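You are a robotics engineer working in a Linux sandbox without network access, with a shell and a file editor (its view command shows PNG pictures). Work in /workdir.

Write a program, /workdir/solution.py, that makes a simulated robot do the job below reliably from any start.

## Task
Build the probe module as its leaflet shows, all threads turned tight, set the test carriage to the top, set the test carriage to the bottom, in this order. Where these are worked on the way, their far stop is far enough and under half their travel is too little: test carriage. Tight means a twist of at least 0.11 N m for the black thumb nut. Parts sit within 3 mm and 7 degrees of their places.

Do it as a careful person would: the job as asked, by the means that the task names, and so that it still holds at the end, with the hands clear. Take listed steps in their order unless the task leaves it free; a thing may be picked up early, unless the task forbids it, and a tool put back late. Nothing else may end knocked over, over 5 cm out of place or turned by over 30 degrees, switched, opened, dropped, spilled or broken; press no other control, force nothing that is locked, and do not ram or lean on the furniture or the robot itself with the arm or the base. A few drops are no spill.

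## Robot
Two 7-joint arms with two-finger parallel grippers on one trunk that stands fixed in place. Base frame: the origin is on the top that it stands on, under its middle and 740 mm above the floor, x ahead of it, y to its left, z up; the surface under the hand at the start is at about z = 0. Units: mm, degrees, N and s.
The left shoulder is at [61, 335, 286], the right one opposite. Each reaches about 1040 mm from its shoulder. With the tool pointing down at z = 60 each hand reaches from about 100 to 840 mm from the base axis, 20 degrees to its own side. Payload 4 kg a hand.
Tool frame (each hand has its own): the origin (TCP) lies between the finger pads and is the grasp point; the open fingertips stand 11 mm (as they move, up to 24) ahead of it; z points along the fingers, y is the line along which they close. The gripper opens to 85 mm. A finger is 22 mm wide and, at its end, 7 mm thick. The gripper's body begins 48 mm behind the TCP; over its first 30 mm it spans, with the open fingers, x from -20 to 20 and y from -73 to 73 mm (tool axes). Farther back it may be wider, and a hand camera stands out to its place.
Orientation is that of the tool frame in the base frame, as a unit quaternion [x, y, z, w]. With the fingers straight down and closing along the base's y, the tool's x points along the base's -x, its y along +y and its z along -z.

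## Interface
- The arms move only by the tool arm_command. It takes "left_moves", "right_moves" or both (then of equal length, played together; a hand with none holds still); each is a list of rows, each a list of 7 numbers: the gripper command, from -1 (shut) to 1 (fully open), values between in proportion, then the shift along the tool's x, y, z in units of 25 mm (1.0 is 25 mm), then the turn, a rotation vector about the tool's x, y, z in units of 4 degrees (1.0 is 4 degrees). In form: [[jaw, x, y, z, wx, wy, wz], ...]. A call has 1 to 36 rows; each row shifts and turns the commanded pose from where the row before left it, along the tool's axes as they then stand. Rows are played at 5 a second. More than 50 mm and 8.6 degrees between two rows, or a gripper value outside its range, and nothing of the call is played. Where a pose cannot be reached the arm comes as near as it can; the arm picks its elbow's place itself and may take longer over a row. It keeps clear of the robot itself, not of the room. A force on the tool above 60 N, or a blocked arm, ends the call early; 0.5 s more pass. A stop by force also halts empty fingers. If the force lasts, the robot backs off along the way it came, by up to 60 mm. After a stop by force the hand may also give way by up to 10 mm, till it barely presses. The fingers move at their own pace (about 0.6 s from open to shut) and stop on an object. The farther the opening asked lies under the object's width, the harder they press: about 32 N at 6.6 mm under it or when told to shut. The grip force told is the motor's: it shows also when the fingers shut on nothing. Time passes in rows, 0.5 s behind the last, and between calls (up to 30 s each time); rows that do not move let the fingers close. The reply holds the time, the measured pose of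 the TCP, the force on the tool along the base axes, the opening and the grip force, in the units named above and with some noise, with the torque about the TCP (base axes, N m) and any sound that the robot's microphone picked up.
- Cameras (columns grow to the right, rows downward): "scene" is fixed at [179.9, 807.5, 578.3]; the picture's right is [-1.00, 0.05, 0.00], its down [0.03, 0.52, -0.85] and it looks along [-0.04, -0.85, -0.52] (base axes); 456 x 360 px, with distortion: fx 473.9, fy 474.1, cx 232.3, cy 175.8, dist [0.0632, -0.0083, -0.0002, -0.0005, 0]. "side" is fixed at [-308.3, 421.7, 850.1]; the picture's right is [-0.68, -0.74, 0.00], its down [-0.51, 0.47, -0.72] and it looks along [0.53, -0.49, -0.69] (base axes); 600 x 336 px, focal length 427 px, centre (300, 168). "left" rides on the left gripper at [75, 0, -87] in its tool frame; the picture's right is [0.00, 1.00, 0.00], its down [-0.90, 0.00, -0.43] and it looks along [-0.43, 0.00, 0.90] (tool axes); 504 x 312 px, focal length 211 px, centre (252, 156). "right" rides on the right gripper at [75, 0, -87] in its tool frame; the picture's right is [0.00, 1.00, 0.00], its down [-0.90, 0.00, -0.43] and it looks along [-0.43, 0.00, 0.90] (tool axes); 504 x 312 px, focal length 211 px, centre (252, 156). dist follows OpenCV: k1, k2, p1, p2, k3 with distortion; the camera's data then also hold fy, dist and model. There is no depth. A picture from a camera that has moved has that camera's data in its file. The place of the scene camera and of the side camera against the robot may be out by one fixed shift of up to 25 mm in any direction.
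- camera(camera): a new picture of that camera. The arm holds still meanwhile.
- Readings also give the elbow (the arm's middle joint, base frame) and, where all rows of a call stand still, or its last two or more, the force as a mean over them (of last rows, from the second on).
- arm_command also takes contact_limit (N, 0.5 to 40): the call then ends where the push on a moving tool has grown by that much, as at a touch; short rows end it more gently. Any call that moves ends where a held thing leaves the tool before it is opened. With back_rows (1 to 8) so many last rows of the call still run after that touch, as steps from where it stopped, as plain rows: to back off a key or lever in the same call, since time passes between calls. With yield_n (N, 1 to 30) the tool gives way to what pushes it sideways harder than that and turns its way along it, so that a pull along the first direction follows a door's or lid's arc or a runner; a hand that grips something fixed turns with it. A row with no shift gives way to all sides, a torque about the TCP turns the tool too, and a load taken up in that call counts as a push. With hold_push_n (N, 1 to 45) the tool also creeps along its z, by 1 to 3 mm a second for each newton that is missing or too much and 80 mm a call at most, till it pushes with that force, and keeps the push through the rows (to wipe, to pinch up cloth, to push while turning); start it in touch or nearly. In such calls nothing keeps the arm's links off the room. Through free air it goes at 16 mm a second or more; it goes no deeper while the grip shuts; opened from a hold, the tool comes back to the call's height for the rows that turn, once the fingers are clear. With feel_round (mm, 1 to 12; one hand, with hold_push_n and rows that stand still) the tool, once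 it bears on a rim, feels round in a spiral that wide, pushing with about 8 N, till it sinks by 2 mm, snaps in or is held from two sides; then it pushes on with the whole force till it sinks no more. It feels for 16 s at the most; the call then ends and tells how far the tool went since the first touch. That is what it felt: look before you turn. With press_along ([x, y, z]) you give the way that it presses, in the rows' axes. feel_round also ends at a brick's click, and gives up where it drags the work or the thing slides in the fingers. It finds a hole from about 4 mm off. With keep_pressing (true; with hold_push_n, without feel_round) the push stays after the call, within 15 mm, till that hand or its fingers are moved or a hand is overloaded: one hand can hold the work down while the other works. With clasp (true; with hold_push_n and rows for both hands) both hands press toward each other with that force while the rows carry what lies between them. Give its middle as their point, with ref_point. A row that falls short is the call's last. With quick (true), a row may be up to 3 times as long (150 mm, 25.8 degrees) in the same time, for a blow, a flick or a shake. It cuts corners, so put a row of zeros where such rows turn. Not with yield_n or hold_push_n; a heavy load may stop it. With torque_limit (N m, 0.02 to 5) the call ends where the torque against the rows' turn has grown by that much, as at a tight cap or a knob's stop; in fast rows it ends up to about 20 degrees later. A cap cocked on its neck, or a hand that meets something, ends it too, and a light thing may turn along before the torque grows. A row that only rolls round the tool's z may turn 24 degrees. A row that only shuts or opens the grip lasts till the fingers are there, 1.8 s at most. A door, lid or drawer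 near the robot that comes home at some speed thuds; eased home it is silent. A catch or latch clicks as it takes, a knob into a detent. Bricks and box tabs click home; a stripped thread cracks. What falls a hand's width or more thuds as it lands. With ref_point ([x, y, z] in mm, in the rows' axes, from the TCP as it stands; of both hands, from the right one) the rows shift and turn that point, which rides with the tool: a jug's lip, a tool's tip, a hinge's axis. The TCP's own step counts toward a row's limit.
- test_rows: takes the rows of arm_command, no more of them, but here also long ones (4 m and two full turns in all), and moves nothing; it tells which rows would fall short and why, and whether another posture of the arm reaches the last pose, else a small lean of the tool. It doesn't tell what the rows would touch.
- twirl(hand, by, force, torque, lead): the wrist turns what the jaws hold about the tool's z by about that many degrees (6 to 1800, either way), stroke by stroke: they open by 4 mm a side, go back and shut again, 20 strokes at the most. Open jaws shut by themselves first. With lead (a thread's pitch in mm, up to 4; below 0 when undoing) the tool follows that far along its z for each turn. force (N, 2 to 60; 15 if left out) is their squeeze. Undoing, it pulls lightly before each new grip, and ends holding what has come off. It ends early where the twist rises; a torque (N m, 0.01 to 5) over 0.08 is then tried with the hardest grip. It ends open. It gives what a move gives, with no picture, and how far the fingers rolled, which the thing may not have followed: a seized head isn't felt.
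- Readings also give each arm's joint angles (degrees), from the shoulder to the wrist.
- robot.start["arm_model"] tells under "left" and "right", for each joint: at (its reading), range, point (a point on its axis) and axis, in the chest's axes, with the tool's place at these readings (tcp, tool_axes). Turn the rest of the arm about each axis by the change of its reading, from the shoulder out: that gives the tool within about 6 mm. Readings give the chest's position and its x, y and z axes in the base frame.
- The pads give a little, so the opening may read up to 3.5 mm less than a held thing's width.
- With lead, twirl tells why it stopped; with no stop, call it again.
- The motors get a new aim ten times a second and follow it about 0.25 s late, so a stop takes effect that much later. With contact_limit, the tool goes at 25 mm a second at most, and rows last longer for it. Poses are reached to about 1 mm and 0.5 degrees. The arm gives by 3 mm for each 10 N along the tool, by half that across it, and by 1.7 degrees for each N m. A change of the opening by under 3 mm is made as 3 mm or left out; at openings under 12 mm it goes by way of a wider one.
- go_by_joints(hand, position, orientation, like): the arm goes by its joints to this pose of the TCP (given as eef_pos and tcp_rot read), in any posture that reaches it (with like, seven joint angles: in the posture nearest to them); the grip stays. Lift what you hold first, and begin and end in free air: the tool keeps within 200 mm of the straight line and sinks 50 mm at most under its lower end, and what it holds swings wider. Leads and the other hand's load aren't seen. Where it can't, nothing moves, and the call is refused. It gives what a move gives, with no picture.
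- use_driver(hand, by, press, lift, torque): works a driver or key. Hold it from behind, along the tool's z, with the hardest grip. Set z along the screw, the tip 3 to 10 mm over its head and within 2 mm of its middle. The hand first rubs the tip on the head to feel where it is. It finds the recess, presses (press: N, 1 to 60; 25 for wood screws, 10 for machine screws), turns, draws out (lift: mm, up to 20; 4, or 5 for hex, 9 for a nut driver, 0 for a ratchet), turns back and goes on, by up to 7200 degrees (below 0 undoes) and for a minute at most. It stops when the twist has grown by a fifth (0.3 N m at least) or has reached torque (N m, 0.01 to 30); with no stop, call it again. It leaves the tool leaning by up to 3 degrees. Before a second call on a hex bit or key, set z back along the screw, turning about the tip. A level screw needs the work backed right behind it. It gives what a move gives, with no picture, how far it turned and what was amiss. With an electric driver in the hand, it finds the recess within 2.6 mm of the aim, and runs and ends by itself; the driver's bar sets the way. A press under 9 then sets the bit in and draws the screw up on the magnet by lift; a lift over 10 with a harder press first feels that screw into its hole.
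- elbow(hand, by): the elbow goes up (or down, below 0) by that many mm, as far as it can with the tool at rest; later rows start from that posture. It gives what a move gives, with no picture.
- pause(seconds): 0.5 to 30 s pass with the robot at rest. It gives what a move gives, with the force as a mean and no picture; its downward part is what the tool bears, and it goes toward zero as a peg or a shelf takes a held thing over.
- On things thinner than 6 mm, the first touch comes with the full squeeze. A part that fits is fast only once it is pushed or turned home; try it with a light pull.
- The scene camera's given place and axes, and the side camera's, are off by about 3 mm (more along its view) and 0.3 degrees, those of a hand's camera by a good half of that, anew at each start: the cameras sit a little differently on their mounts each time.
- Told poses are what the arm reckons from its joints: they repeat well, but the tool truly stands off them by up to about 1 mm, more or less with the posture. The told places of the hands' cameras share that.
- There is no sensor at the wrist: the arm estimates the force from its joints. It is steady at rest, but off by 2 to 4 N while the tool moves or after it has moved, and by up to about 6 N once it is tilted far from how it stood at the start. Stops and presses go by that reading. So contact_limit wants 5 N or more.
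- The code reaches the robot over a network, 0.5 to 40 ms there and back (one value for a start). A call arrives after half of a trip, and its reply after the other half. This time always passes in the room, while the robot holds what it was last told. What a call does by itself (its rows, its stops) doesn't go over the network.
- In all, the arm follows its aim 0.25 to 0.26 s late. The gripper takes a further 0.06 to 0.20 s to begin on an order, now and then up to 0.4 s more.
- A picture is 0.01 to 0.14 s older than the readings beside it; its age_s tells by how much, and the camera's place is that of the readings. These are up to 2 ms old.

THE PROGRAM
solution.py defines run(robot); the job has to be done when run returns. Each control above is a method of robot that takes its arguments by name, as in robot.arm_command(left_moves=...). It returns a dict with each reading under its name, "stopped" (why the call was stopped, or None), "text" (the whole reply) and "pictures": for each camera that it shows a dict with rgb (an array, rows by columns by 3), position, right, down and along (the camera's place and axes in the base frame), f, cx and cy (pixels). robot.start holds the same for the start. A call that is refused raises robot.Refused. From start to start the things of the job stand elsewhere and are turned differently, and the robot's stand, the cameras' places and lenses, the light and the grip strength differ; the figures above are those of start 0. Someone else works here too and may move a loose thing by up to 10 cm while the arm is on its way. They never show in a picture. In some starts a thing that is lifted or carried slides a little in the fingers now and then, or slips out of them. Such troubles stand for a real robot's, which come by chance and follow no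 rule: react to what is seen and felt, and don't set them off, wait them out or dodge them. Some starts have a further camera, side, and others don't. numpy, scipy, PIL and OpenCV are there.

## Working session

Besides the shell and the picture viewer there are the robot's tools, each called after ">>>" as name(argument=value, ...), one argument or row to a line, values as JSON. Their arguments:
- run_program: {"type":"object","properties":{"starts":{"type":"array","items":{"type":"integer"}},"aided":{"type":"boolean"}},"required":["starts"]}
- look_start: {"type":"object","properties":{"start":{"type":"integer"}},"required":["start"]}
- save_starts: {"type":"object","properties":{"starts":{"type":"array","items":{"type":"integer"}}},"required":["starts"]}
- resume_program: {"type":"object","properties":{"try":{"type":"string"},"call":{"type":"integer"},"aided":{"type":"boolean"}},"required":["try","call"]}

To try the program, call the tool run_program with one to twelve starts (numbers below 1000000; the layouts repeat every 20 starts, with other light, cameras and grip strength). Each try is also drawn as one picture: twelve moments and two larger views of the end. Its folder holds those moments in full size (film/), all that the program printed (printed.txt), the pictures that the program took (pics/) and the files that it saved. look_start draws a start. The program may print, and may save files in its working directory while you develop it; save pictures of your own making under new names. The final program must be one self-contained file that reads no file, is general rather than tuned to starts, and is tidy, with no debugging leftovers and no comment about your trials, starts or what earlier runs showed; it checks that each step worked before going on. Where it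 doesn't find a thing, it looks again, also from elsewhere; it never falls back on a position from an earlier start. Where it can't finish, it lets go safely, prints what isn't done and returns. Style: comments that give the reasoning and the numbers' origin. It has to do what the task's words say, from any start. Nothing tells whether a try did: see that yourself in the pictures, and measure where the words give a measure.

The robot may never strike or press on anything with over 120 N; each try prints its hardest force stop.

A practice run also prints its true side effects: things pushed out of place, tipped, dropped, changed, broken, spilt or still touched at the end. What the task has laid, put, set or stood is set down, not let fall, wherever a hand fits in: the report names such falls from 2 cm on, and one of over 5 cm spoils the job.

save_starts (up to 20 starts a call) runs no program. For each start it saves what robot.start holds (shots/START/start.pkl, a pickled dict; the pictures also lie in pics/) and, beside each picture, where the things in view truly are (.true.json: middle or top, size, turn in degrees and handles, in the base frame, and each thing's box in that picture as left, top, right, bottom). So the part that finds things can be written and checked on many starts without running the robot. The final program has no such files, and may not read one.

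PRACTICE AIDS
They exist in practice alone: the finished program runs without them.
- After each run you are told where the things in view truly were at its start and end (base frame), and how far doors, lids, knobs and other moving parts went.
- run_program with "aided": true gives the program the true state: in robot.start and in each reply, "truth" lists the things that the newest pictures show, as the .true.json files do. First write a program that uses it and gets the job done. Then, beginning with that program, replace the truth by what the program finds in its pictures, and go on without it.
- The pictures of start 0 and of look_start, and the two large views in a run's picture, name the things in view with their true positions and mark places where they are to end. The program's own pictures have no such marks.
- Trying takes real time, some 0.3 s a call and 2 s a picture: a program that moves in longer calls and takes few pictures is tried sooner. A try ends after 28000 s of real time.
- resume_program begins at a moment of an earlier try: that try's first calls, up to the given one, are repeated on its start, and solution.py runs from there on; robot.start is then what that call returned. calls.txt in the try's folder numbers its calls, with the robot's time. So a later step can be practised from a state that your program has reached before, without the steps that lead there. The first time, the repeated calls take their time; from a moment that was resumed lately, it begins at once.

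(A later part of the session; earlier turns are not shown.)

```bash
cd /workdir && cat dev/geom.py dev/chain.py dev/models.py
```

```text
# ----------------------------------------------------------------------------- geometry

X, Y, UP = np.eye(3)
FINGERS_DOWN = np.diag([-1.0, 1.0, -1.0])


def unit(v):
    v = np.asarray(v, float)
    return v / np.maximum(np.linalg.norm(v, axis=-1, keepdims=True), 1e-9)


def turn(axis, degrees):
    """Rotation matrices about unit axes; both may be arrays."""
    return Rotation.from_rotvec(np.asarray(axis, float) * np.radians(degrees)[..., None]).as_matrix()


def pointing(yaw, pitch=0.0, roll=0.0):
    """The tool's axes. At yaw 0 the fingers close along y and the camera looks toward +x; pitch tips them that way."""
    return turn(UP, yaw) @ turn(Y, -pitch) @ turn(X, roll) @ FINGERS_DOWN


def wrap(degrees, period=360.0):
    return (degrees + period / 2) % period - period / 2


def angle(a, b):
    return float(np.degrees(np.arccos(np.clip(unit(a) @ unit(b), -1, 1))))


def lattice(*ticks):
    return np.stack(np.meshgrid(*ticks, indexing="ij"), -1).reshape(-1, len(ticks)).astype(float)


class Pose:
    """A frame within another: its axes as the columns of R, and its origin p."""

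    def __init__(self, p=(0.0, 0.0, 0.0), R=np.eye(3)):
        self.p, self.R = np.array(p, float), np.array(R, float)

    def __matmul__(self, other):
        if isinstance(other, Pose):
            return Pose(self.R @ other.p + self.p, self.R @ other.R)
        return np.asarray(other, float) @ self.R.T + self.p

    @property
    def inverse(self):
        return Pose(-self.p @ self.R, self.R.T)

    @property
    def z(self):
        return self.R[:, 2]

    @property
    def yaw(self):
        """The heading of the y axis, which stays level when a hand is pitched or a part is laid on its side."""
        return float(np.degrees(np.arctan2(-self.R[0, 1], self.R[1, 1])))

    @property
    def tilt(self):
        return angle(self.z, UP)

    def shifted(self, by):
        return Pose(self.p + by, self.R)

    def turned(self, degrees):
        """Turned about its own z."""
        return Pose(self.p, self.R @ turn(UP, degrees))

    def way_to(self, other, shift, degrees):
        """The poses on the straight way to another, in even steps of at most this shift and turn."""
        twist = Rotation.from_matrix(self.R.T @ other.R).as_rotvec(degrees=True)
        count = int(max(np.linalg.norm(other.p - self.p) / shift, np.linalg.norm(twist) / degrees)) + 1
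        return [Pose(self.p + t * (other.p - self.p), self.R @ turn(twist, t)) for t in np.arange(1, count + 1) / count]


Solid = namedtuple("Solid", "centre half round bore paint axes")


def box(x0, x1, y0, y1, z0, z1, paint=None, well=None, axes=np.eye(3)):
    """A block; `well` is half the size (x, y) of an opening in its top."""
    low, high = np.array([x0, y0, z0], float), np.array([x1, y1, z1], float)
    return Solid(axes @ (low + high) / 2, np.abs(high - low) / 2, False, well, paint, axes)


def rod(radius, z0, z1, paint=None, at=(0.0, 0.0), bore=None, axes=np.eye(3)):
    """A cylinder along the z of `axes`; `bore` is the radius of a hole through it."""
    centre = axes @ np.array([at[0], at[1], (z0 + z1) / 2])
    return Solid(centre, np.array([radius, radius, abs(z1 - z0) / 2]), True, bore, paint, axes)


def stroke(a, b, spacing):
    """Points along a straight edge, and its direction at each."""
    a, b = np.array(a, float), np.array(b, float)
    count = max(2, round(np.linalg.norm(b - a) / spacing))
    return a + (np.arange(count)[:, None] + 0.5) / count * (b - a), np.tile(unit(b - a), (count, 1))


def ring(radius, z, spacing):
    """Points along a circle about the z axis, and its direction at each."""
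    a = np.linspace(0, 2 * np.pi, max(10, round(2 * np.pi * radius / spacing)), endpoint=False)
    c, s = np.cos(a), np.sin(a)
    return np.stack([radius * c, radius * s, z + 0 * a], 1), np.stack([-s, c, 0 * a], 1)


def joined(pieces):
    return tuple(np.vstack(column) for column in zip(*pieces))


class Shape:
    """A rigid thing made of blocks and cylinders, in a frame of its own; `marks` are further edges to be seen on it."""

    def __init__(self, solids, spacing=1.5, marks=()):
        self.solids, self.spacing = solids, spacing
        self.centre = np.array([s.centre for s in solids])
        self.half = np.array([s.half for s in solids])
        self.axes = np.array([s.axes for s in solids])
        self.round = np.array([s.round for s in solids])
        self.creases = joined(self.edges(spacing) + list(marks))
        self.skin = joined(self.edges(max(spacing, 5)))[0]
        self.middle = (self.skin.min(0) + self.skin.max(0)) / 2
        self.extent = np.ptp(self.skin, axis=0) / 2 + 1
        self.radius = np.linalg.norm(self.skin - self.middle, axis=1).max()

    @cached_property
    def kernels(self):
        """A few points within each painted solid."""
        points = []
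        for s in self.solids:
            if s.paint:
                counts = np.clip(np.round(np.sqrt(s.half / 2)), 1, 6)
                points.append(s.centre + lattice(*[(2 * np.arange(n) + 1) / n - 1 for n in counts]) * s.half @ s.axes.T)
        return np.vstack(points)

    def paints(self, eye):
        """Those of these points at which an eye sees a paint, each with that paint."""
        first = [self.solids[i].paint for i in self.hit(eye, self.kernels).argmin(1)]
        return [(point, paint) for point, paint in zip(self.kernels, first) if paint]

    def edges(self, spacing):
        found = []
        for s in self.solids:
            x, y, z = s.half
            if s.round:
                pieces = [ring(r, h, spacing) for r in (x, s.bore) if r for h in {-z, z}]
            else:
                loops = [(x, y, -z), (x, y, z)] + ([(*s.bore, z)] if s.bore else [])
                around = [(1, 1), (-1, 1), (-1, -1), (1, -1)]
                pieces = [stroke((i * x, j * y, -z), (i * x, j * y, z), spacing) for i, j in around]
                pieces += [stroke((i * a, j * b, h), (k * a, m * b, h), spacing)
                           for a, b, h in loops for (i, j), (k, m) in zip(around, around[1:] + around[:1])]
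            found += [(p @ s.axes.T + s.centre, way @ s.axes.T) for p, way in pieces]
        return found

    def outline(self, eye):
        """The creases, and the lines along which the cylinders turn away from an eye."""
        pieces = [self.creases]
        for s in self.solids:
            if s.round and s.half[2] > 1:
                e = (eye - s.centre) @ s.axes
                grazing = np.arccos(min(1.0, s.half[0] / max(np.hypot(e[0], e[1]), 1e-6)))
                for a in np.arctan2(e[1], e[0]) + np.array([grazing, -grazing]):
                    x, y = s.half[0] * np.cos(a), s.half[0] * np.sin(a)
                    p, way = stroke((x, y, -s.half[2]), (x, y, s.half[2]), self.spacing)
                    pieces.append((p @ s.axes.T + s.centre, way @ s.axes.T))
        return joined(pieces)

    def hit(self, eye, points, grow=-0.1):
        """How far (0 at the eye, 1 at the point) each sight line runs till it meets each solid; inf for a miss."""
        o = np.einsum("mi,mij->mj", eye - self.centre, self.axes)
        d = np.einsum("ni,mij->nmj", points - eye, self.axes, optimize=True) + 1e-9
        half = np.maximum(self.half + grow, 1e-3)
        a, b = (-half - o) / d, (half - o) / d
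        enter, leave = np.minimum(a, b), np.maximum(a, b)
        if self.round.any():
            r = self.round
            dd = (d[:, r, :2] ** 2).sum(-1)
            od = (d[:, r, :2] * o[r, :2]).sum(-1)
            square = od ** 2 - dd * ((o[r, :2] ** 2).sum(-1) - half[r, 0] ** 2)
            root = np.sqrt(np.maximum(square, 0))
            enter[:, r, :2] = np.where(square > 0, (-od - root) / dd, np.inf)[..., None]
            leave[:, r, :2] = ((-od + root) / dd)[..., None]
        enter, leave = enter.max(-1), leave.min(-1)
        return np.where((enter < leave) & (enter > 0), enter, np.inf)

    def distance(self, points, enough=1e6):
        """From each point to the nearest solid, below zero inside one; no more than `enough` is told."""
        flat = points.reshape(-1, 3).T
        near = (np.abs(flat - self.middle[:, None]) < self.extent[:, None] + enough).all(0)
        local = self.axes.transpose(2, 0, 1).reshape(-1, 3) @ flat[:, near]
        x, y, z = np.abs(local.reshape(3, len(self.solids), -1) - np.einsum("mi,mij->jm", self.centre, self.axes)[..., None])
        x[self.round], y[self.round] = np.sqrt(x[self.round] ** 2 + y[self.round] ** 2), -1e6
        x, y, z = (v - half[:, None] for v, half in zip((x, y, z), self.half.T))
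        outside = np.sqrt(np.maximum(x, 0) ** 2 + np.maximum(y, 0) ** 2 + np.maximum(z, 0) ** 2)
        gap = np.full(len(near), float(enough))
        gap[near] = (outside + np.minimum(np.maximum(np.maximum(x, y), z), 0)).min(0, initial=enough)
        return gap.reshape(points.shape[:-1])


class Thing:
    """A shape and where it is believed to be; the pose is None while that is unknown."""

    def __init__(self, shape, pose=None):
        self.shape, self.pose = shape, pose

    @property
    def middle(self):
        return self.pose @ self.shape.middle

    def distance(self, points):
        return self.shape.distance(self.pose.inverse @ points)


def clearance(shape, poses, things, enough=16.0):
    """The gap between a shape at each of some poses and the nearest thing; no more than `enough` is told."""
    if len(poses) > 40:
        return np.concatenate([clearance(shape, poses[i:i + 40], things, enough) for i in range(0, len(poses), 40)])
    p, R = np.array([pose.p for pose in poses]), np.array([pose.R for pose in poses])
    gap = np.full(len(p), enough)
    for thing in things:
        # In the shape's frame, the thing's middle tells whether it can be near at all.
        middles = ((thing.middle - p)[:, None] @ R)[:, 0]
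        near = shape.distance(middles) < thing.shape.radius + enough
        if near.any():
            # Two solids come nearest on an edge of one or the other, so each one's edges are tried against the other.
            shift, spin = ((p[near] - thing.pose.p) @ thing.pose.R)[:, None], thing.pose.R.T @ R[near]
            mine = thing.shape.distance(shape.skin @ spin.transpose(0, 2, 1) + shift, enough).min(1)
            theirs = shape.distance((thing.shape.skin - shift) @ spin, enough).min(1)
            gap[near] = np.minimum(gap[near], np.minimum(mine, theirs))
    return gap

# ----------------------------------------------------------------------------- kinematics

class Chain:
    """Kinematics of one arm, from the model that the robot tells at the start."""

    def __init__(self, model, chest):
        self.at = np.array(model["at"], float)
        self.range = np.array(model["range"], float)
        self.points = np.array(model["point"], float) + chest
        self.axes = unit(model["axis"])
        self.tcp = np.array(model["tcp"], float) + chest
        self.tool = Rotation.from_matrix(np.array(model["tool_axes"], float).T).as_matrix()
        self.shoulder = self.points[1]
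        self.upper = np.linalg.norm(self.points[3] - self.points[1])
        self.fore = np.linalg.norm(self.points[5] - self.points[3])
        self.hand = np.linalg.norm(self.tcp - self.points[5])
        self.sense = -np.sign(self.axes[0, 2])

    def forward(self, q):
        q = np.atleast_2d(q)
        R = np.broadcast_to(np.eye(3), (len(q), 3, 3))
        t = np.zeros((len(q), 3))
        points, axes = [], []
        for j in range(7):
            points.append(R @ self.points[j] + t)
            axes.append(R @ self.axes[j])
            R = R @ turn(self.axes[j], q[:, j] - self.at[j])
            t = points[-1] - R @ self.points[j]
        return R @ self.tcp + t, R @ self.tool, np.stack(points, 1), np.stack(axes, 1)

    def settle(self, q, p, R, rounds=4):
        q = np.array(np.atleast_2d(q), float)
        for i in range(rounds + 1):
            tcp, tool, points, axes = self.forward(q)
            error = np.hstack([p - tcp, 300 * Rotation.from_matrix(R @ tool.transpose(0, 2, 1)).as_rotvec()])
            if i < rounds:
                J = np.concatenate([np.cross(axes, tcp[:, None] - points), 300 * axes], 2)
                step = J @ np.linalg.solve(J.transpose(0, 2, 1) @ J + 25 * np.eye(6), error[..., None])
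                q += np.clip(np.degrees(step[..., 0]), -15, 15)
        return q, np.linalg.norm(error, axis=1)

    def postures(self, p, R, swivel):
        z = R[:, :, 2]
        reach = p - self.hand * z - self.shoulder
        d = np.linalg.norm(reach, axis=1, keepdims=True)
        n = reach / d
        along = np.clip((d ** 2 + self.upper ** 2 - self.fore ** 2) / (2 * d), -self.upper, self.upper - 1)
        up = unit(UP - n * n[:, 2:])
        s = np.radians(swivel)[:, None]
        elbow = n * along + np.sqrt(self.upper ** 2 - along ** 2) * (np.cos(s) * up + np.sin(s) * np.cross(n, up))
        u, f = unit(elbow), unit(reach - elbow)
        a2, a4, a6 = unit(np.cross(UP, u)), unit(np.cross(u, f)), unit(np.cross(f, z))

        def between(a, b, about):
            return np.degrees(np.arctan2((np.cross(a, b) * about).sum(-1), (a * b).sum(-1)))

        k = self.sense
        q = np.stack([between(np.array([0.0, 1, 0]), a2, -k * UP), between(UP, u, a2), between(a2, a4, k * u),
                      between(u, f, a4), between(a4, a6, k * f), between(f, z, a6),
                      wrap(between(a6, R[:, :, 1], k * z) + 180)], 1)
        back = np.abs(q[:, 2]) > 100
        q[back, :3] = wrap(q[back, :3] * [1, -1, 1] + [180, 0, 180])
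        return self.settle(q, p, R)


# ----------------------------------------------------------------------------- what there is
# All sizes were measured on the things themselves, in close pictures from the hand cameras.

# The test stand's frame has its origin on the bench under the middle of the carriage's plate, x toward the column.
PLATE, STUD_TOP, STUD_X = 55.0, 132.0, 49.0
HOLE_X, SLOT_X, POCKET_X = -24.4, -3.2, 21.0
HANDLE = np.array([84.0, -58.0, 51.0])
TRAVEL = 150.0
NEXT_DOOR = 280.0    # from this y on, beyond a line of tape, lies somebody else's kit

CARRIAGE = Shape([
    box(-64, 64, -31, 31, 45, PLATE),
    box(SLOT_X - 4.1, SLOT_X + 4.1, -21.2, 21.2, PLATE, 64, well=(1.3, 18.4)),
    box(POCKET_X - 17.4, POCKET_X + 17.4, -17.4, 17.4, PLATE, 61.5, well=(14.4, 14.4)),
    rod(3.1, PLATE, STUD_TOP, at=(-STUD_X, 0)),
    rod(3.1, PLATE, STUD_TOP, at=(STUD_X, 0)),
    box(64, 112.4, -20.3, 20.3, 45, 54),
    box(112.4, 133.7, -39.5, 39.5, 45, 103, "black"),
    rod(7.7, 33.8, 77.3, "red", at=HANDLE[[0, 2]], axes=turn(X, 90)),
], 2.5, marks=[(ring(7.15, PLATE, 1.5)[0] + HOLE_X * X, ring(7.15, PLATE, 1.5)[1])])

COLUMN = Shape([
    box(95.5, 170, -60, 60, 0, 9.6, "black"),
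    box(141, 158, -25, 25, 9.6, 275, "black"),
    box(112.4, 163.5, -42, 42, 275, 283.5, "black"),
    rod(5, 9.6, 275, at=(125, 28)),
    rod(5, 9.6, 275, at=(125, -28)),
], 4)

STAND = Shape(CARRIAGE.solids + COLUMN.solids, 4)

# The stand is bolted to its bench, half a metre from the wall that the bench ends at.
WALL = Shape([box(-700, 600, -600, -500, 0, 1200)], 400)

# A card that leans back by 30 degrees from its foot.
LEAFLET = Shape([box(0, 2, -210, 210, 0, 306, "paper", axes=turn(Y, 30))], 8)

# What the robot itself has on the bench, in the base frame: the mast with its bracket, and the arms' feet.
MAST = Shape([rod(54, 0, 70), box(-80, 72, -54, 54, 70, 104), box(-300, 10, -35, 35, 104, 900)], 15)
ARM_FOOT = Shape([rod(56, -290, 55)], 15)

# A part's frame has its origin in the middle of its underside and is turned as the stand's is once it is in place.
# The fingers close along its y axis, on the first solid of its shape.
#   period: the turn that leaves it the same (0 for a round one)
#   rests: the other ways it can lie on the bench, as degrees by which it is tipped about its y axis
#   low: how far down the fingertips may go, so that they stay clear of the plate when it is home
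#   seat, mouth: the height of its origin when home, and when it first meets what takes it
#   push: the force that brings it home, in N
Kind = namedtuple("Kind", "name shape period rests low seat mouth push", defaults=[(), 0, 0, 0, 0])

BUSH = Kind("guide bush", Shape([rod(10.8, 10, 20, "yellow", bore=4.4), rod(6.7, 0, 10, "yellow")]),
            0, (90, 180), 12, PLATE - 10, PLATE, 15)
PLUNGER = Kind("plunger", Shape([rod(8.8, 34.3, 44.3, "red"), rod(3.9, 0, 34.3), rod(3.4, 44.3, 56)]),
               0, (84,), 36, PLATE - 24.3, PLATE + 10, 6)
SPRING = Kind("spring", Shape([rod(6.1, 0, 34, "blue", bore=4.7)]),
              0, (90,), 10, PLATE + 20, PLATE + 32, 5)
BOARD = Kind("sensor board", Shape([box(-0.8, 0.8, -18, 18, 0, 40, "green"), box(-2, 2, -6, 6, 19, 31, "black")]),
             360, (90,), 19, PLATE, 64, 15)
MOTOR = Kind("motor", Shape([box(-13.4, 13.4, -13.4, 13.4, 5.5, 24, "black"), box(-13.6, 13.6, -13.6, 13.6, 24, 30, "steel"),
                             box(-13.6, 13.6, -13.6, 13.6, 0, 5.5), rod(2.5, 30, 42)]),
             90, (90,), 13, PLATE, 61.5, 12)
WHEEL = Kind("encoder wheel", Shape([rod(10.5, 0, 11.5, "yellow", bore=2.7)]),
             0, (90,), 2.5, PLATE + 33, PLATE + 42, 28)
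TUBE = Kind("spacer tube", Shape([rod(7.45, 0, 58, "steel", bore=3.75)]),
            0, (90,), 34, PLATE, STUD_TOP, 6)
COVER = Kind("cover", Shape([box(-62, 62, -28, 28, 0, 60.7, "white")], 2.5,
                            [(ring(3.7, 60.7, 1)[0] + x * X, ring(3.7, 60.7, 1)[1]) for x in (-STUD_X, STUD_X)]),
             180, (), 38, PLATE, STUD_TOP - 58, 8)
# A nut slides 10 mm down its stud before the thread takes; turning then brings it onto the cover.
NUT = Kind("thumb nut", Shape([rod(9.7, 0, 14, "black", bore=3.2)]),
           0, (90,), 3, STUD_TOP - 10, STUD_TOP, 5)
NUT_TIGHT, THREAD_PITCH = PLATE + 60.7, 1.0

# The wooden holder's frame is that of the sensor board that stands in it.
HOLDER = Kind("holder", Shape([
    box(-96, -60, -18, 18, 0, 24, "wood"),
    box(-60, -7.7, -18, 18, 0, 5.3, "wood"),
    box(-7.7, 7.7, -25, 25, 0, 14, "wood", well=(2.4, 19.9)),
], 2.5, marks=[(ring(4.9, 24, 1.5)[0] - 78 * X, ring(4.9, 24, 1.5)[1])]), 360, (), 5)

# Whatever else stands about, such as the small modules of the kit next door.
STRANGER = Kind("other thing", Shape([rod(14, 0, 28, "odd")], 3), 0)

# The leaflet's steps 2 to 10: each part, and how far along the plate it goes.
STEPS = [(BUSH, HOLE_X), (PLUNGER, HOLE_X), (SPRING, HOLE_X), (BOARD, SLOT_X), (MOTOR, POCKET_X), (WHEEL, POCKET_X),
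         (TUBE, STUD_X), (TUBE, -STUD_X), (COVER, 0.0), (NUT, STUD_X), (NUT, -STUD_X)]


def width(kind):
    return 2 * kind.shape.solids[0].half[1]


def resting(kind, tipped=0):
    """The pose of a part that rests on the bench at the origin, tipped by so many degrees."""
    pose = Pose(R=turn(Y, float(tipped)))
    middle = pose @ kind.shape.middle
    return pose.shifted([-middle[0] * bool(tipped), 0, -(pose @ kind.shape.skin)[:, 2].min()])


class Part(Thing):
    """A part, or a sighting of one with its score."""

    def __init__(self, kind, pose, score=0.0):
        super().__init__(kind.shape, pose)
        self.kind, self.score = kind, score

    @property
    def lying(self):
        return 20 < self.pose.tilt < 160

    def overlaps(self, other):
        apart = np.linalg.norm(self.middle - other.middle)
        return apart < 10 or apart < 70 and min(self.distance(other.middle), other.distance(self.middle)) < 3


def fingertip(opening):
    """How far the fingertips stand ahead of the TCP: the fingers swing on links of 57.5 mm."""
    return np.sqrt(57.5 ** 2 - (opening / 2 - 5.7) ** 2) - 33


@lru_cache(None)
def gripper(opening):
    """The hand in the tool frame: pads, knuckles and linkage, then the body, its plug, the camera and the wrist's camera."""
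    h, t = opening / 2, fingertip(opening)
    solids = []
    for side in (1, -1):
        solids += [box(-11, 11, side * h, side * (h + 7), t - 37.5, t),
                   box(-9, 9, side * (h + 7), side * (h + 13), t - 40, t - 15),
                   box(-20, 20, side * (h + 1), side * (h + 16), -60, t - 37),
                   box(-14, 14, side * (h + 16), side * (h + 32), -70, t - 42)]
    wide = max(63, h + 32)
    solids += [box(-20, 20, -wide, wide, -100, -48), rod(38, -190, -100), box(-55, -30, -17, 17, -116, -80),
               box(65, 98, -12, 12, -112, -80), box(38, 65, -8, 8, -126, -98), box(38, 81, -45, 45, -163, -135)]
    return Shape(solids, 6)
```

```bash
cd /workdir && cat dev/see.py dev/find.py
```

```text
# ----------------------------------------------------------------------------- seeing

def finger_edges():
    """The sharp edges of the wide-open fingers and of the palm, in the tool frame."""
    lines = [((11, 44, 7.6), (11, 49, 7.6)), ((-9, 42.85, 11.15), (7, 42.85, 11.2)), ((-11, 42.85, -24), (-11, 42.85, 8)),
             ((11, 44.2, -24), (11, 44.15, 7)), ((11, 49.4, -24), (11, 49.4, 0)), ((11, 45, -26.45), (11, 49, -26.45)),
             ((12, 8.5, -49.6), (12, 14.5, -49.6)), ((12, 1.5, -51.25), (12, 6.5, -49.9))]
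    return joined([stroke(np.multiply(a, [1, side, 1]), np.multiply(b, [1, side, 1]), 1.2) for a, b in lines for side in (1, -1)])


def in_sight(eye, points, things):
    """Which points can be seen from an eye past these things."""
    seen = np.ones(len(points), bool)
    if things and len(points):
        middles = np.array([thing.middle for thing in things]) - eye
        along = np.maximum(middles @ unit(points - eye).T, 0)
        passing = (middles ** 2).sum(1)[:, None] - along ** 2
        for thing, near in zip(things, passing < np.square([[thing.shape.radius + 2] for thing in things])):
            near &= seen
            if near.any():
                back = thing.pose.inverse
                seen[near] = thing.shape.hit(back @ eye, back @ points[near], 0.7).min(1) > 1
    return seen


Edges = namedtuple("Edges", "points pixels normals")


class View:
    """A picture, the true place of the camera that took it, and the hand that shows in it."""

    def __init__(self, picture, camera, own=()):
        self.rgb, self.camera, self.own = np.asarray(picture["rgb"], np.float32), camera, list(own)
        self.f = picture["f"]
        self.centre = np.array([picture["cx"], picture["cy"]]) - 0.5    # the told centre counts from the pixels' corner
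        self.size = np.array(self.rgb.shape[1::-1])

    def project(self, points):
        local = (points - self.camera.p) @ self.camera.R
        return local[..., :2] / np.maximum(local[..., 2:], 1) * self.f + self.centre

    def inside(self, pixels):
        return ((pixels > 3) & (pixels < self.size - 4)).all(-1)

    def shows(self, points, others=()):
        """Which points lie in the picture with neither the hand nor one of the other things before them."""
        seen = self.inside(self.project(points))
        seen[seen] = in_sight(self.camera.p, points[seen], [*self.own, *others])
        return seen

    def edges(self, points, ways):
        """Edge points in the picture; those of edges that point at the camera are left out."""
        pixels = self.project(points)
        along = self.project(points + 0.1 * ways) - pixels
        keep = np.linalg.norm(along, axis=1) * np.linalg.norm(points - self.camera.p, axis=1) > 0.03 * self.f
        return Edges(points[keep], pixels[keep], unit(along[keep])[:, ::-1] * [1, -1])

    def outline(self, thing, others=()):
        eye = thing.pose.inverse @ self.camera.p
        points, ways = thing.shape.outline(eye)
        seen = thing.shape.hit(eye, points).min(1) > 1
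        points, ways = thing.pose @ points[seen], ways[seen] @ thing.pose.R.T
        seen = self.shows(points, others)
        return self.edges(points[seen], ways[seen])

    @cached_property
    def gradient(self):
        smooth = cv2.GaussianBlur(self.rgb, (0, 0), 0.6)
        return cv2.Scharr(smooth, -1, 1, 0) / 32, cv2.Scharr(smooth, -1, 0, 1) / 32

    @cached_property
    def faint(self):
        """The gradient below which an edge is not told from grain and soft shadows: three times the usual one."""
        gx, gy = self.gradient
        return float(np.sqrt(9 * np.median((gx * gx + gy * gy).sum(2)) + 4))

    @cached_property
    def grain(self):
        """The edge direction at each pixel as (cos, sin) of twice its angle, fading where the edge is faint."""
        gx, gy = self.gradient
        xx, yy, xy = (gx * gx).sum(2), (gy * gy).sum(2), (gx * gy).sum(2)
        return np.dstack([xx - yy, 2 * xy]) / (xx + yy + self.faint ** 2)[..., None]

    @cached_property
    def rays(self):
        """The sight line of each pixel, in the base frame."""
        pixels = (np.dstack(np.meshgrid(*map(np.arange, self.size))) - self.centre) / self.f
        return (pixels @ self.camera.R[:, :2].T + self.camera.z).astype(np.float32)

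    @cached_property
    def level_grain(self):
        """The same for the heading that each pixel's edge has in the room if it is a level one."""
        across = np.arctan2(self.grain[..., 1], self.grain[..., 0]) / 2
        along = np.dstack([-np.sin(across), np.cos(across)]) @ self.camera.R[:, :2].T
        level = along * self.rays[..., 2:] - self.rays * along[..., 2:]
        twice = 2 * np.arctan2(level[..., 1], level[..., 0])
        return (np.dstack([np.cos(twice), np.sin(twice)]) * np.linalg.norm(self.grain, axis=2, keepdims=True)).astype(np.float32)

    def agreement(self, edges, shifts):
        """For each shift of a thing, how well (-1 to 1) each of its edge points lies on an edge of its own direction."""
        nx, ny = edges.normals.T
        found = sample(self.grain, self.project(edges.points + shifts[:, None]))
        return found[..., 0] * (nx * nx - ny * ny) + found[..., 1] * 2 * nx * ny

    def offsets(self, edges, reach):
        """How far along its normal each point has to go to the picture's nearest edge, and how sure that edge is."""
        steps = np.arange(-reach - 0.5, reach + 0.6, 0.25)
        where = edges.pixels[:, None] + steps[:, None] * edges.normals[:, None]
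        gx, gy = (sample(g, where, cv2.INTER_CUBIC) for g in self.gradient)
        nx, ny = edges.normals.T[..., None, None]
        across, along = np.linalg.norm(gx * nx + gy * ny, axis=2), np.linalg.norm(gx * ny - gy * nx, axis=2)
        middle = across[:, 2:-2]
        peak = (middle >= across[:, 1:-3]) & (middle > across[:, 3:-1]) & (middle > 2 * along[:, 2:-2])
        merit = peak * np.sqrt(middle) * np.exp(-(steps[2:-2] / reach) ** 2)
        best = merit.argmax(1) + 2
        before, top, after = (across[np.arange(len(best)), best + k] for k in (-2, 0, 2))
        between = np.clip((before - after) / 2 / np.minimum(before - 2 * top + after, -1e-6), -1, 1)
        return steps[best] + between / 2, (merit.max(1) > 0) * top ** 2 / (top ** 2 + 4 * self.faint ** 2)


def sample(image, pixels, how=cv2.INTER_LINEAR):
    return cv2.remap(image, pixels.astype(np.float32), None, how)


def fit(pose, edges_at, views, spread, axes=np.eye(3), reaches=(3, 2, 1.5, 1.5)):
    """Moves a pose till the edges that `edges_at(pose, view)` gives lie on the pictures' edges.

    `spread` is how far off the pose may be: mm along the `axes`, then degrees about them.
    """
    prior = np.diag(1 / np.square(spread, dtype=float))
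    step = np.zeros(6)
    fitted = pose
    for reach in reaches:
        normal, pull = prior.copy(), -prior @ step
        for view in views:
            edges = edges_at(fitted, view)
            if len(edges.points) < 4:
                continue
            offset, sure = view.offsets(edges, reach)
            # An edge is good to 0.3 px, and some four neighbouring points share their error.
            weight = sure / (1 + (offset / (0.3 * reach)) ** 2) ** 2 / (4 * 0.3 ** 2)
            local = view.camera.inverse @ edges.points
            slope = np.column_stack([edges.normals, -(edges.normals * local[:, :2]).sum(1) / local[:, 2]])
            slope = slope * view.f / local[:, 2:] @ view.camera.R.T
            jacobian = np.hstack([slope @ axes, np.radians(np.cross(edges.points - fitted.p, slope) @ axes)])
            normal += jacobian.T @ (jacobian * weight[:, None])
            pull += jacobian.T @ (weight * offset)
        step += np.linalg.solve(normal, pull)
        fitted = Pose(pose.p + axes @ step[:3], turn(axes @ step[3:], 1) @ pose.R)
    return fitted


def camera_mount(pictures, nominal):
    """Where a hand's camera truly sits on the tool, from where the open fingers show in its pictures."""
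    points, ways = finger_edges()
    points, ways = nominal.inverse @ points, ways @ nominal.R
    views = [View(picture, Pose()) for picture in pictures]
    # The mount is off by about 1 mm across the view, 2 mm along it and 0.1 degrees.
    shifts = lattice(np.arange(-4, 4.1, 0.5), np.arange(-4, 4.1, 0.5), np.arange(-7, 7.1))
    score = sum(view.agreement(view.edges(points, ways), shifts).mean(1) for view in views)
    seen = fit(Pose(shifts[score.argmax()]), lambda pose, view: view.edges(pose @ points, ways), views,
               [1, 1, 2, 0.1, 0.1, 0.1])
    return nominal @ seen.inverse


def match(thing, views, others=(), shifts=np.zeros((1, 3))):
    """For each shift of a thing, the share of its outline that the pictures bear out; a mere glimpse counts for less."""
    total, count = np.zeros(len(shifts)), 0
    for view in views:
        edges = view.outline(thing, others)
        n = len(edges.points)
        if n:
            every = n // 60 + 1 if len(shifts) > 1 else 1
            total += n * view.agreement(Edges(*(column[::every] for column in edges)), shifts).mean(1)
            count += n
    return total / max(count, 50)


def refine(thing, views, others, spread, axes=np.eye(3), search=4.0, swing=0.0):
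    """The thing's pose by these pictures, looked for within `search` mm and `swing` degrees of its present one."""
    step = max(0.8, search / 6)
    shifts = lattice(*[np.arange(-search, search + 0.1, step) if s > 1 else [0] for s in spread[:3]]) @ axes.T
    turns = int(np.radians(swing) * thing.shape.radius / step / 1.5)
    tries = []
    for yaw in np.arange(-turns, turns + 1) * swing / max(turns, 1):
        turned = turn(axes[:, 2], yaw) @ thing.pose.R
        pose = Pose(thing.middle - turned @ thing.shape.middle, turned)
        scores = match(Thing(thing.shape, pose), views, others, shifts) - 1e-4 * (np.linalg.norm(shifts, axis=1) + abs(yaw))
        tries.append((scores.max(), pose.shifted(shifts[scores.argmax()])))
    start = max(tries, key=lambda t: t[0])[1]
    return fit(start, lambda pose, view: view.outline(Thing(thing.shape, pose), others), views, spread, axes)


# ----------------------------------------------------------------------------- finding things

# Hue and its leeway in degrees, and the saturation from which it counts; both are taken against the bench's grey.
HUES = {"red": (4, 14, 0.25), "wood": (31, 8, 0.2), "yellow": (39, 9, 0.3), "green": (85, 45, 0.1),
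        "blue": (-138, 25, 0.1), "paper": (27, 35, 0.045)}
# The lightness, against the bench's, at which a grey begins to count, and at which it counts in full.
GREYS = {"black": (0.68, 0.45), "steel": (0.3, 0.55), "white": (1.0, 1.15)}


def ramp(value, none, full):
    return np.clip((value - none) / (full - none), 0, 1)


class Cues:
    """A view read for paints and for level edges, leaving out the pixels that show a known thing."""

    def __init__(self, view, things, floor=0.0):
        self.view = view
        rays = view.rays[1::3, 1::3].reshape(-1, 3)
        spots = view.camera.p + rays * (floor + 8 - view.camera.p[2]) / np.minimum(rays[:, 2:], -0.1)
        bare = (rays[:, 2] < -0.1) & in_sight(view.camera.p, spots, view.own + things)
        self.bare = cv2.resize(bare.reshape(-1, view.size[0] // 3).astype(np.float32), view.size.tolist())
        grey = np.median(view.rgb[self.bare >= self.bare.max() / 2], axis=0)
        r, g, b = cv2.split(cv2.GaussianBlur(view.rgb, (0, 0), 0.8) / grey)
        self.light, warm, leafy = (r + g + b) / 3, r - (g + b) / 2, 0.866 * (g - b)
        self.hue = np.degrees(np.arctan2(leafy, warm))
        self.saturation = np.hypot(warm, leafy) / (self.light + 0.15)
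        self.layers = {}

    def likeness(self, cue, where=...):
        """How much each pixel looks like a paint (0 to 1), or like a level edge with that heading (-1 to 1)."""
        light, saturation = self.light[where], self.saturation[where]
        if cue in HUES:
            hue, leeway, least = HUES[cue]
            return ramp(np.abs(wrap(self.hue[where] - hue)), 1.5 * leeway, leeway / 2) * ramp(saturation, 0.6 * least, 1.3 * least)
        if cue in GREYS:
            return ramp(saturation, 0.25, 0.12) * ramp(light, *GREYS[cue])
        if cue == "odd":
            return np.maximum(ramp(saturation, 0.1, 0.2), ramp(np.abs(light - 1), 0.15, 0.3))
        return self.view.level_grain[where] @ np.float32([np.cos(np.radians(2 * cue)), np.sin(np.radians(2 * cue))])

    @cached_property
    def crisp(self):
        """The share of sharp edges about each pixel of the bare bench."""
        return cv2.blur(np.linalg.norm(self.view.grain, axis=2) ** 3 * self.bare ** 4, (7, 7))

    def layer(self, cue):
        """The likeness where the bench is bare, and that mask, as one picture."""
        if cue not in self.layers:
            self.layers[cue] = np.dstack([self.likeness(cue) * self.bare, self.bare]).astype(np.float32)
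        return self.layers[cue]


def votes(cues, probes, step, size):
    """How well some probes (a point and its cue) are borne out when shifted to each cell of a level grid."""
    total = np.zeros((size[1], size[0], 2), np.float32)
    for picture in cues:
        view = picture.view
        lens = np.array([[view.f, 0, view.centre[0]], [0, view.f, view.centre[1]], [0, 0, 1]]) @ view.camera.R.T
        for point, cue in probes:
            homography = lens @ np.column_stack([step * X, step * Y, point - view.camera.p])
            total += cv2.warpPerspective(picture.layer(cue), homography, size, flags=cv2.WARP_INVERSE_MAP | cv2.INTER_LINEAR)
    return total[..., 0] / (total[..., 1] + 0.4 * len(probes))


def probes_from_above(shape, pose):
    """The paints that show from above, and two dozen points on the upper level edges with their rough headings."""
    eye = pose.inverse @ (pose.p + 2000 * UP)
    points, ways = shape.outline(eye)
    ways, height = ways @ pose.R.T, (pose @ points)[:, 2] - (pose @ shape.skin)[:, 2].min()
    keep = (shape.hit(eye, points, -0.5).min(1) > 1) & (np.abs(ways[:, 2]) < 0.5) & (height > 0.4 * height.max())
    headings = np.round(np.degrees(np.arctan2(ways[:, 1], ways[:, 0])) / 22.5) % 8 * 22.5
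    edges = list(zip(pose @ points[keep], headings[keep]))[::keep.sum() // 24 + 1]
    return [(pose @ point, paint) for point, paint in shape.paints(eye)], edges


def grid_step(shape):
    return 2.5 if shape.radius < 40 else min(shape.radius / 8, 15)


def guesses(cues, shape, rest, yaws, area, count, others):
    """The poses within an area (two corners) at which a shape that rests like this stands out most."""
    step = grid_step(shape)
    size = tuple(int(n) for n in (area[1] - area[0]) / step + 1)
    poses = [Pose([*area[0], 0], turn(UP, yaw)) @ rest for yaw in yaws]
    scores = []
    for pose in poses:
        paints, edges = probes_from_above(shape, pose)
        score = votes(cues, paints, step, size)
        # Edges are about 3 mm wide in the pictures; a coarser grid would step over them.
        scores.append(np.sqrt(score * np.maximum(votes(cues, edges, step, size), 0)) if step < 3 else score)
    scores = np.array(scores)
    best = scores.max(0)
    best = cv2.GaussianBlur(best, (0, 0), 0.6) - 0.8 * cv2.GaussianBlur(best, (0, 0), 5)
    rows, columns = np.nonzero((best == cv2.dilate(best, np.ones((9, 9)))) & (best > 0.08))
    order = np.argsort(-best[rows, columns])
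    peaks = [poses[scores[:, j, i].argmax()].shifted([step * i, step * j, 0]) for j, i in zip(rows[order], columns[order])]
    return [pose for pose in peaks if all(other.distance(pose @ shape.middle) > 0 for other in others)][:count]


def paint_share(thing, cues, others):
    """How far the thing has its own paints, where they show."""
    likeness = []
    for picture in cues:
        found = thing.shape.paints(thing.pose.inverse @ picture.view.camera.p)
        for paint in {paint for _, paint in found}:
            points = thing.pose @ [point for point, its in found if its == paint]
            columns, rows = picture.view.project(points[picture.view.shows(points, others)]).round().astype(int).T
            likeness += picture.likeness(paint, (rows, columns)).tolist()
    return np.mean(likeness) if likeness else 0.0


def crispness(thing, cues, others):
    """How many sharp edges there are about a thing: over 0.25 for a real one, under 0.2 for a shadow."""
    found = []
    for picture in cues:
        points = thing.pose @ thing.shape.skin
        columns, rows = picture.view.project(points[picture.view.shows(points, others)]).round().astype(int).T
        found += picture.crisp[rows, columns].tolist()
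    return np.mean(found) if found else 0.0


def exposure(thing, view, others):
    """The share of a thing that a view shows."""
    return view.shows(thing.pose @ thing.shape.skin, others).mean()


def shows_plainly(view, thing, others):
    """Whether a view would leave no doubt about a thing: it is near, hardly hidden, and not seen edge-on."""
    pixels = cv2.contourArea(cv2.convexHull(view.project(thing.pose @ thing.shape.skin).astype(np.float32)))
    return np.linalg.norm(view.camera.p - thing.middle) < 290 and pixels > 150 and exposure(thing, view, others) > 0.7


def appraise(thing, cues, others, search, swing):
    """Fits a thing to the six pictures that show it best, and scores (up to 1) how well edges and paints bear it out."""
    shown = np.array([exposure(thing, picture.view, others) for picture in cues])
    worth = shown / [np.linalg.norm(picture.view.camera.p - thing.middle) for picture in cues]
    cues = [cues[i] for i in np.argsort(-worth)[:6] if shown[i]]
    views = [picture.view for picture in cues]
    # A thing that stands has its height from the bench; one that lies may be propped up a little.
    spread = [4, 4, *([0.7, 3, 3] if 20 < thing.pose.tilt < 160 else [0.01] * 3), 5 if swing else 0.01]
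    thing.pose = refine(thing, views, others, spread, search=search, swing=swing)
    if search > 10:
        thing.pose = refine(thing, views, others, spread, search=search / 3, swing=swing / 3)
    return match(thing, views, others)[0] * (0.3 + 0.7 * paint_share(thing, cues, others)) * ramp(shown.max(), -0.2, 0.5)


def square(middle, half):
    return np.asarray(middle)[:2] + [[-half], [half]]


def support(point, things):
    """The height of the low thing, if any, that a part stands on at this point: the holder or the column's foot."""
    above, below = np.array([*point[:2], 30.0]), np.array([[*point[:2], 0.0]])
    share = min(thing.shape.hit(thing.pose.inverse @ above, thing.pose.inverse @ below).min() for thing in things)
    return 30 * max(0.0, 1 - share)


# Scores: a hint is worth a closer look; a part that is seen plainly from nearby scores more than SURE.
HINT, LIKELY, SURE = 0.17, 0.32, 0.42
REACHED = np.array([[-30.0, -480.0], [680.0, 480.0]])    # the part of the bench that the hands reach


class Bench:
    """What is known to be on the bench."""

    def __init__(self, robot_things):
        self.fixed = list(robot_things)
        self.stand = self.carriage = None
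        self.seated = []
        self.sightings = []

    def find_stand(self, views):
        """Finds the test stand and the leaflets; tells whether the stand was found."""
        def best(shape, yaws, area, others):
            cues = [Cues(view, others) for view in views]
            found = [Thing(shape, pose) for pose in guesses(cues, shape, Pose(), yaws, area, 3, others)]
            found = [(appraise(thing, cues, others, 30, 12), thing) for thing in found]
            note('big',[(round(float(s),2),t.pose.p.round().tolist(),round(t.pose.yaw,1)) for s,t in found])  #dbg
            found = [(score, thing) for score, thing in found if all(other.distance(thing.middle) > 20 for other in others if other.shape is shape)]
            score, thing = max(found, key=lambda pair: pair[0], default=(0, None))
            return thing if score > LIKELY else None

        stand = best(STAND, np.arange(0, 360.0, 15), REACHED, self.fixed)
        if stand:
            self.stand = Pose(stand.pose.p * [1, 1, 0], turn(UP, stand.pose.yaw))
            self.carriage = Thing(CARRIAGE, self.stand)
            self.fixed += [Thing(COLUMN, self.stand), Thing(WALL, self.stand)]
            # Leaflets face the robot, and stand partly out of its reach.
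            while leaflet := best(LEAFLET, np.arange(-45, 46.0, 15), REACHED * [1.1, 1.55], self.steady):
                self.fixed.append(leaflet)
        return bool(stand)

    @property
    def steady(self):
        return self.fixed + [self.carriage] + self.seated

    @property
    def raised(self):
        return self.carriage.pose.p[2]

    def move_carriage(self, pose):
        change = pose @ self.carriage.pose.inverse
        for thing in [self.carriage] + self.seated:
            thing.pose = change @ thing.pose

    def wanted(self, kind):
        """How many of a kind are yet to be built in."""
        return sum(step[0] is kind for step in STEPS) - sum(part.kind is kind for part in self.seated) + (kind is HOLDER)

    @property
    def loose(self):
        """The sightings that are believed, best first: none where a better one is, and spare ones only where likely."""
        chosen, ranked = [], sorted(self.sightings, key=lambda part: -part.score)
        for spare in (False, True):
            for part in ranked:
                needed = part.kind is STRANGER or sum(other.kind is part.kind for other in chosen) < self.wanted(part.kind)
                if (needed or spare and part.score > LIKELY) and not any(map(part.overlaps, chosen)):
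                    chosen.append(part)
        return chosen

    def things(self, *but):
        return [thing for thing in self.steady + self.loose if thing not in but]

    def best(self, kind):
        return next((part for part in self.loose if part.kind is kind), None)

    def update(self, views, area, sought=None):
        """Reads some views for what stands within an area, in place of what was thought to stand where they show."""
        others, before = self.steady, self.loose

        def in_view(part):
            screens = others + [other for other in before if not other.overlaps(part)]
            within = (area[0] < part.middle[:2]).all() and (part.middle[:2] < area[1]).all()
            return within and max(exposure(part, view, screens) for view in views) > 0.45

        stale = [part for part in self.sightings if in_view(part)]
        self.sightings = [part for part in self.sightings if part not in stale]
        # The large things go first, since they hide the small ones.
        for kinds in ([HOLDER, COVER], [BUSH, PLUNGER, SPRING, BOARD, MOTOR, WHEEL, TUBE, NUT, STRANGER]):
            cues = [Cues(view, others) for view in views]
            for kind in [kind for kind in kinds if self.wanted(kind) or kind is STRANGER]:
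                self.weigh([Part(kind, part.pose) for part in stale if part.kind is kind], cues, others)
                for tipped in (0, *kind.rests):
                    likely = sum(part.kind is kind and part.score > LIKELY for part in self.sightings)
                    if not tipped or kind is sought or likely < self.wanted(kind):
                        self.weigh(self.proposals(kind, tipped, cues, area, others), cues, others)
            others = others + [part for part in self.loose if part.kind in kinds and part.score > LIKELY]

    def confirm(self, part, views):
        """Fits a part to close views; tells whether it is still there in the last, and no other kind fits better."""
        cues, others = [Cues(view, self.steady) for view in views], self.things(part)
        score = appraise(part, cues, others, 3, 3 if part.lying or part.kind.period else 0)
        foot = Pose([*part.middle[:2], (part.pose @ part.shape.skin)[:, 2].min()])
        rivals = [appraise(Part(kind, foot), cues, others, 5, 0) for kind in (BUSH, PLUNGER, SPRING, WHEEL, TUBE, NUT)
                  if kind is not part.kind and self.wanted(kind)]
        note('  near',round(score,2),np.round(rivals,2),match(part, views[-1:], others),part.middle.round(1),round(part.pose.tilt,1),round(part.pose.yaw,1),true(part.kind.name,part.middle))  #dbg
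        return score > max([LIKELY, *rivals]) and match(part, views[-1:], others)[0] > score / 2

    def proposals(self, kind, tipped, cues, area, others):
        if kind is BOARD and not tipped:
            # On edge it shows too little to be searched for, and stands only in its holder.
            return [Part(kind, holder.pose) for holder in others if holder.shape is HOLDER.shape]
        yaws = np.arange(0, 360 if tipped % 180 else kind.period or 1, 15.0)
        count = (40 if kind is STRANGER else 8) if len(cues) > 2 else (8 if kind is STRANGER else 3)
        poses = guesses(cues, kind.shape, resting(kind, tipped), yaws, area, count, others)
        # Next door has look-alikes. One of our parts can only have been stood there, and at most 100 mm in.
        border = np.inf if kind is STRANGER else NEXT_DOOR + 100 * (not tipped)
        return [Part(kind, pose.shifted(support(pose @ kind.shape.middle, others) * UP))
                for pose in poses if (self.stand.inverse @ pose.p)[1] < border]

    def weigh(self, parts, cues, others):
        """Keeps those of these proposed parts that the pictures bear out."""
        for part in parts:
            plain = any(shows_plainly(picture.view, part, others) for picture in cues)
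            if part.kind is STRANGER:
                # It just loses to any part that may be in its place.
                part.score = SURE if plain else HINT
                keep = paint_share(part, cues, others) > 0.65 and crispness(part, cues, others) > 0.22
            else:
                part.score = appraise(part, cues, others, 2 * grid_step(part.shape), 12 if part.lying or part.kind.period else 0)
                part.score *= 0.8 if part.lying else 1    # lying, a round part is much like any small block
                keep = part.score > (SURE if plain else HINT)
                if part.score>.25 and len(cues)<3: note('     seen',part.kind.name,part.middle.round(1),round(part.pose.tilt),round(part.pose.yaw),round(part.score,2),plain)  #dbg
            rivals = [other for other in self.sightings if other.kind is part.kind and other.overlaps(part)]
            if keep and all(part.score > other.score for other in rivals):
                self.sightings = [other for other in self.sightings if other not in rivals] + [part]
```

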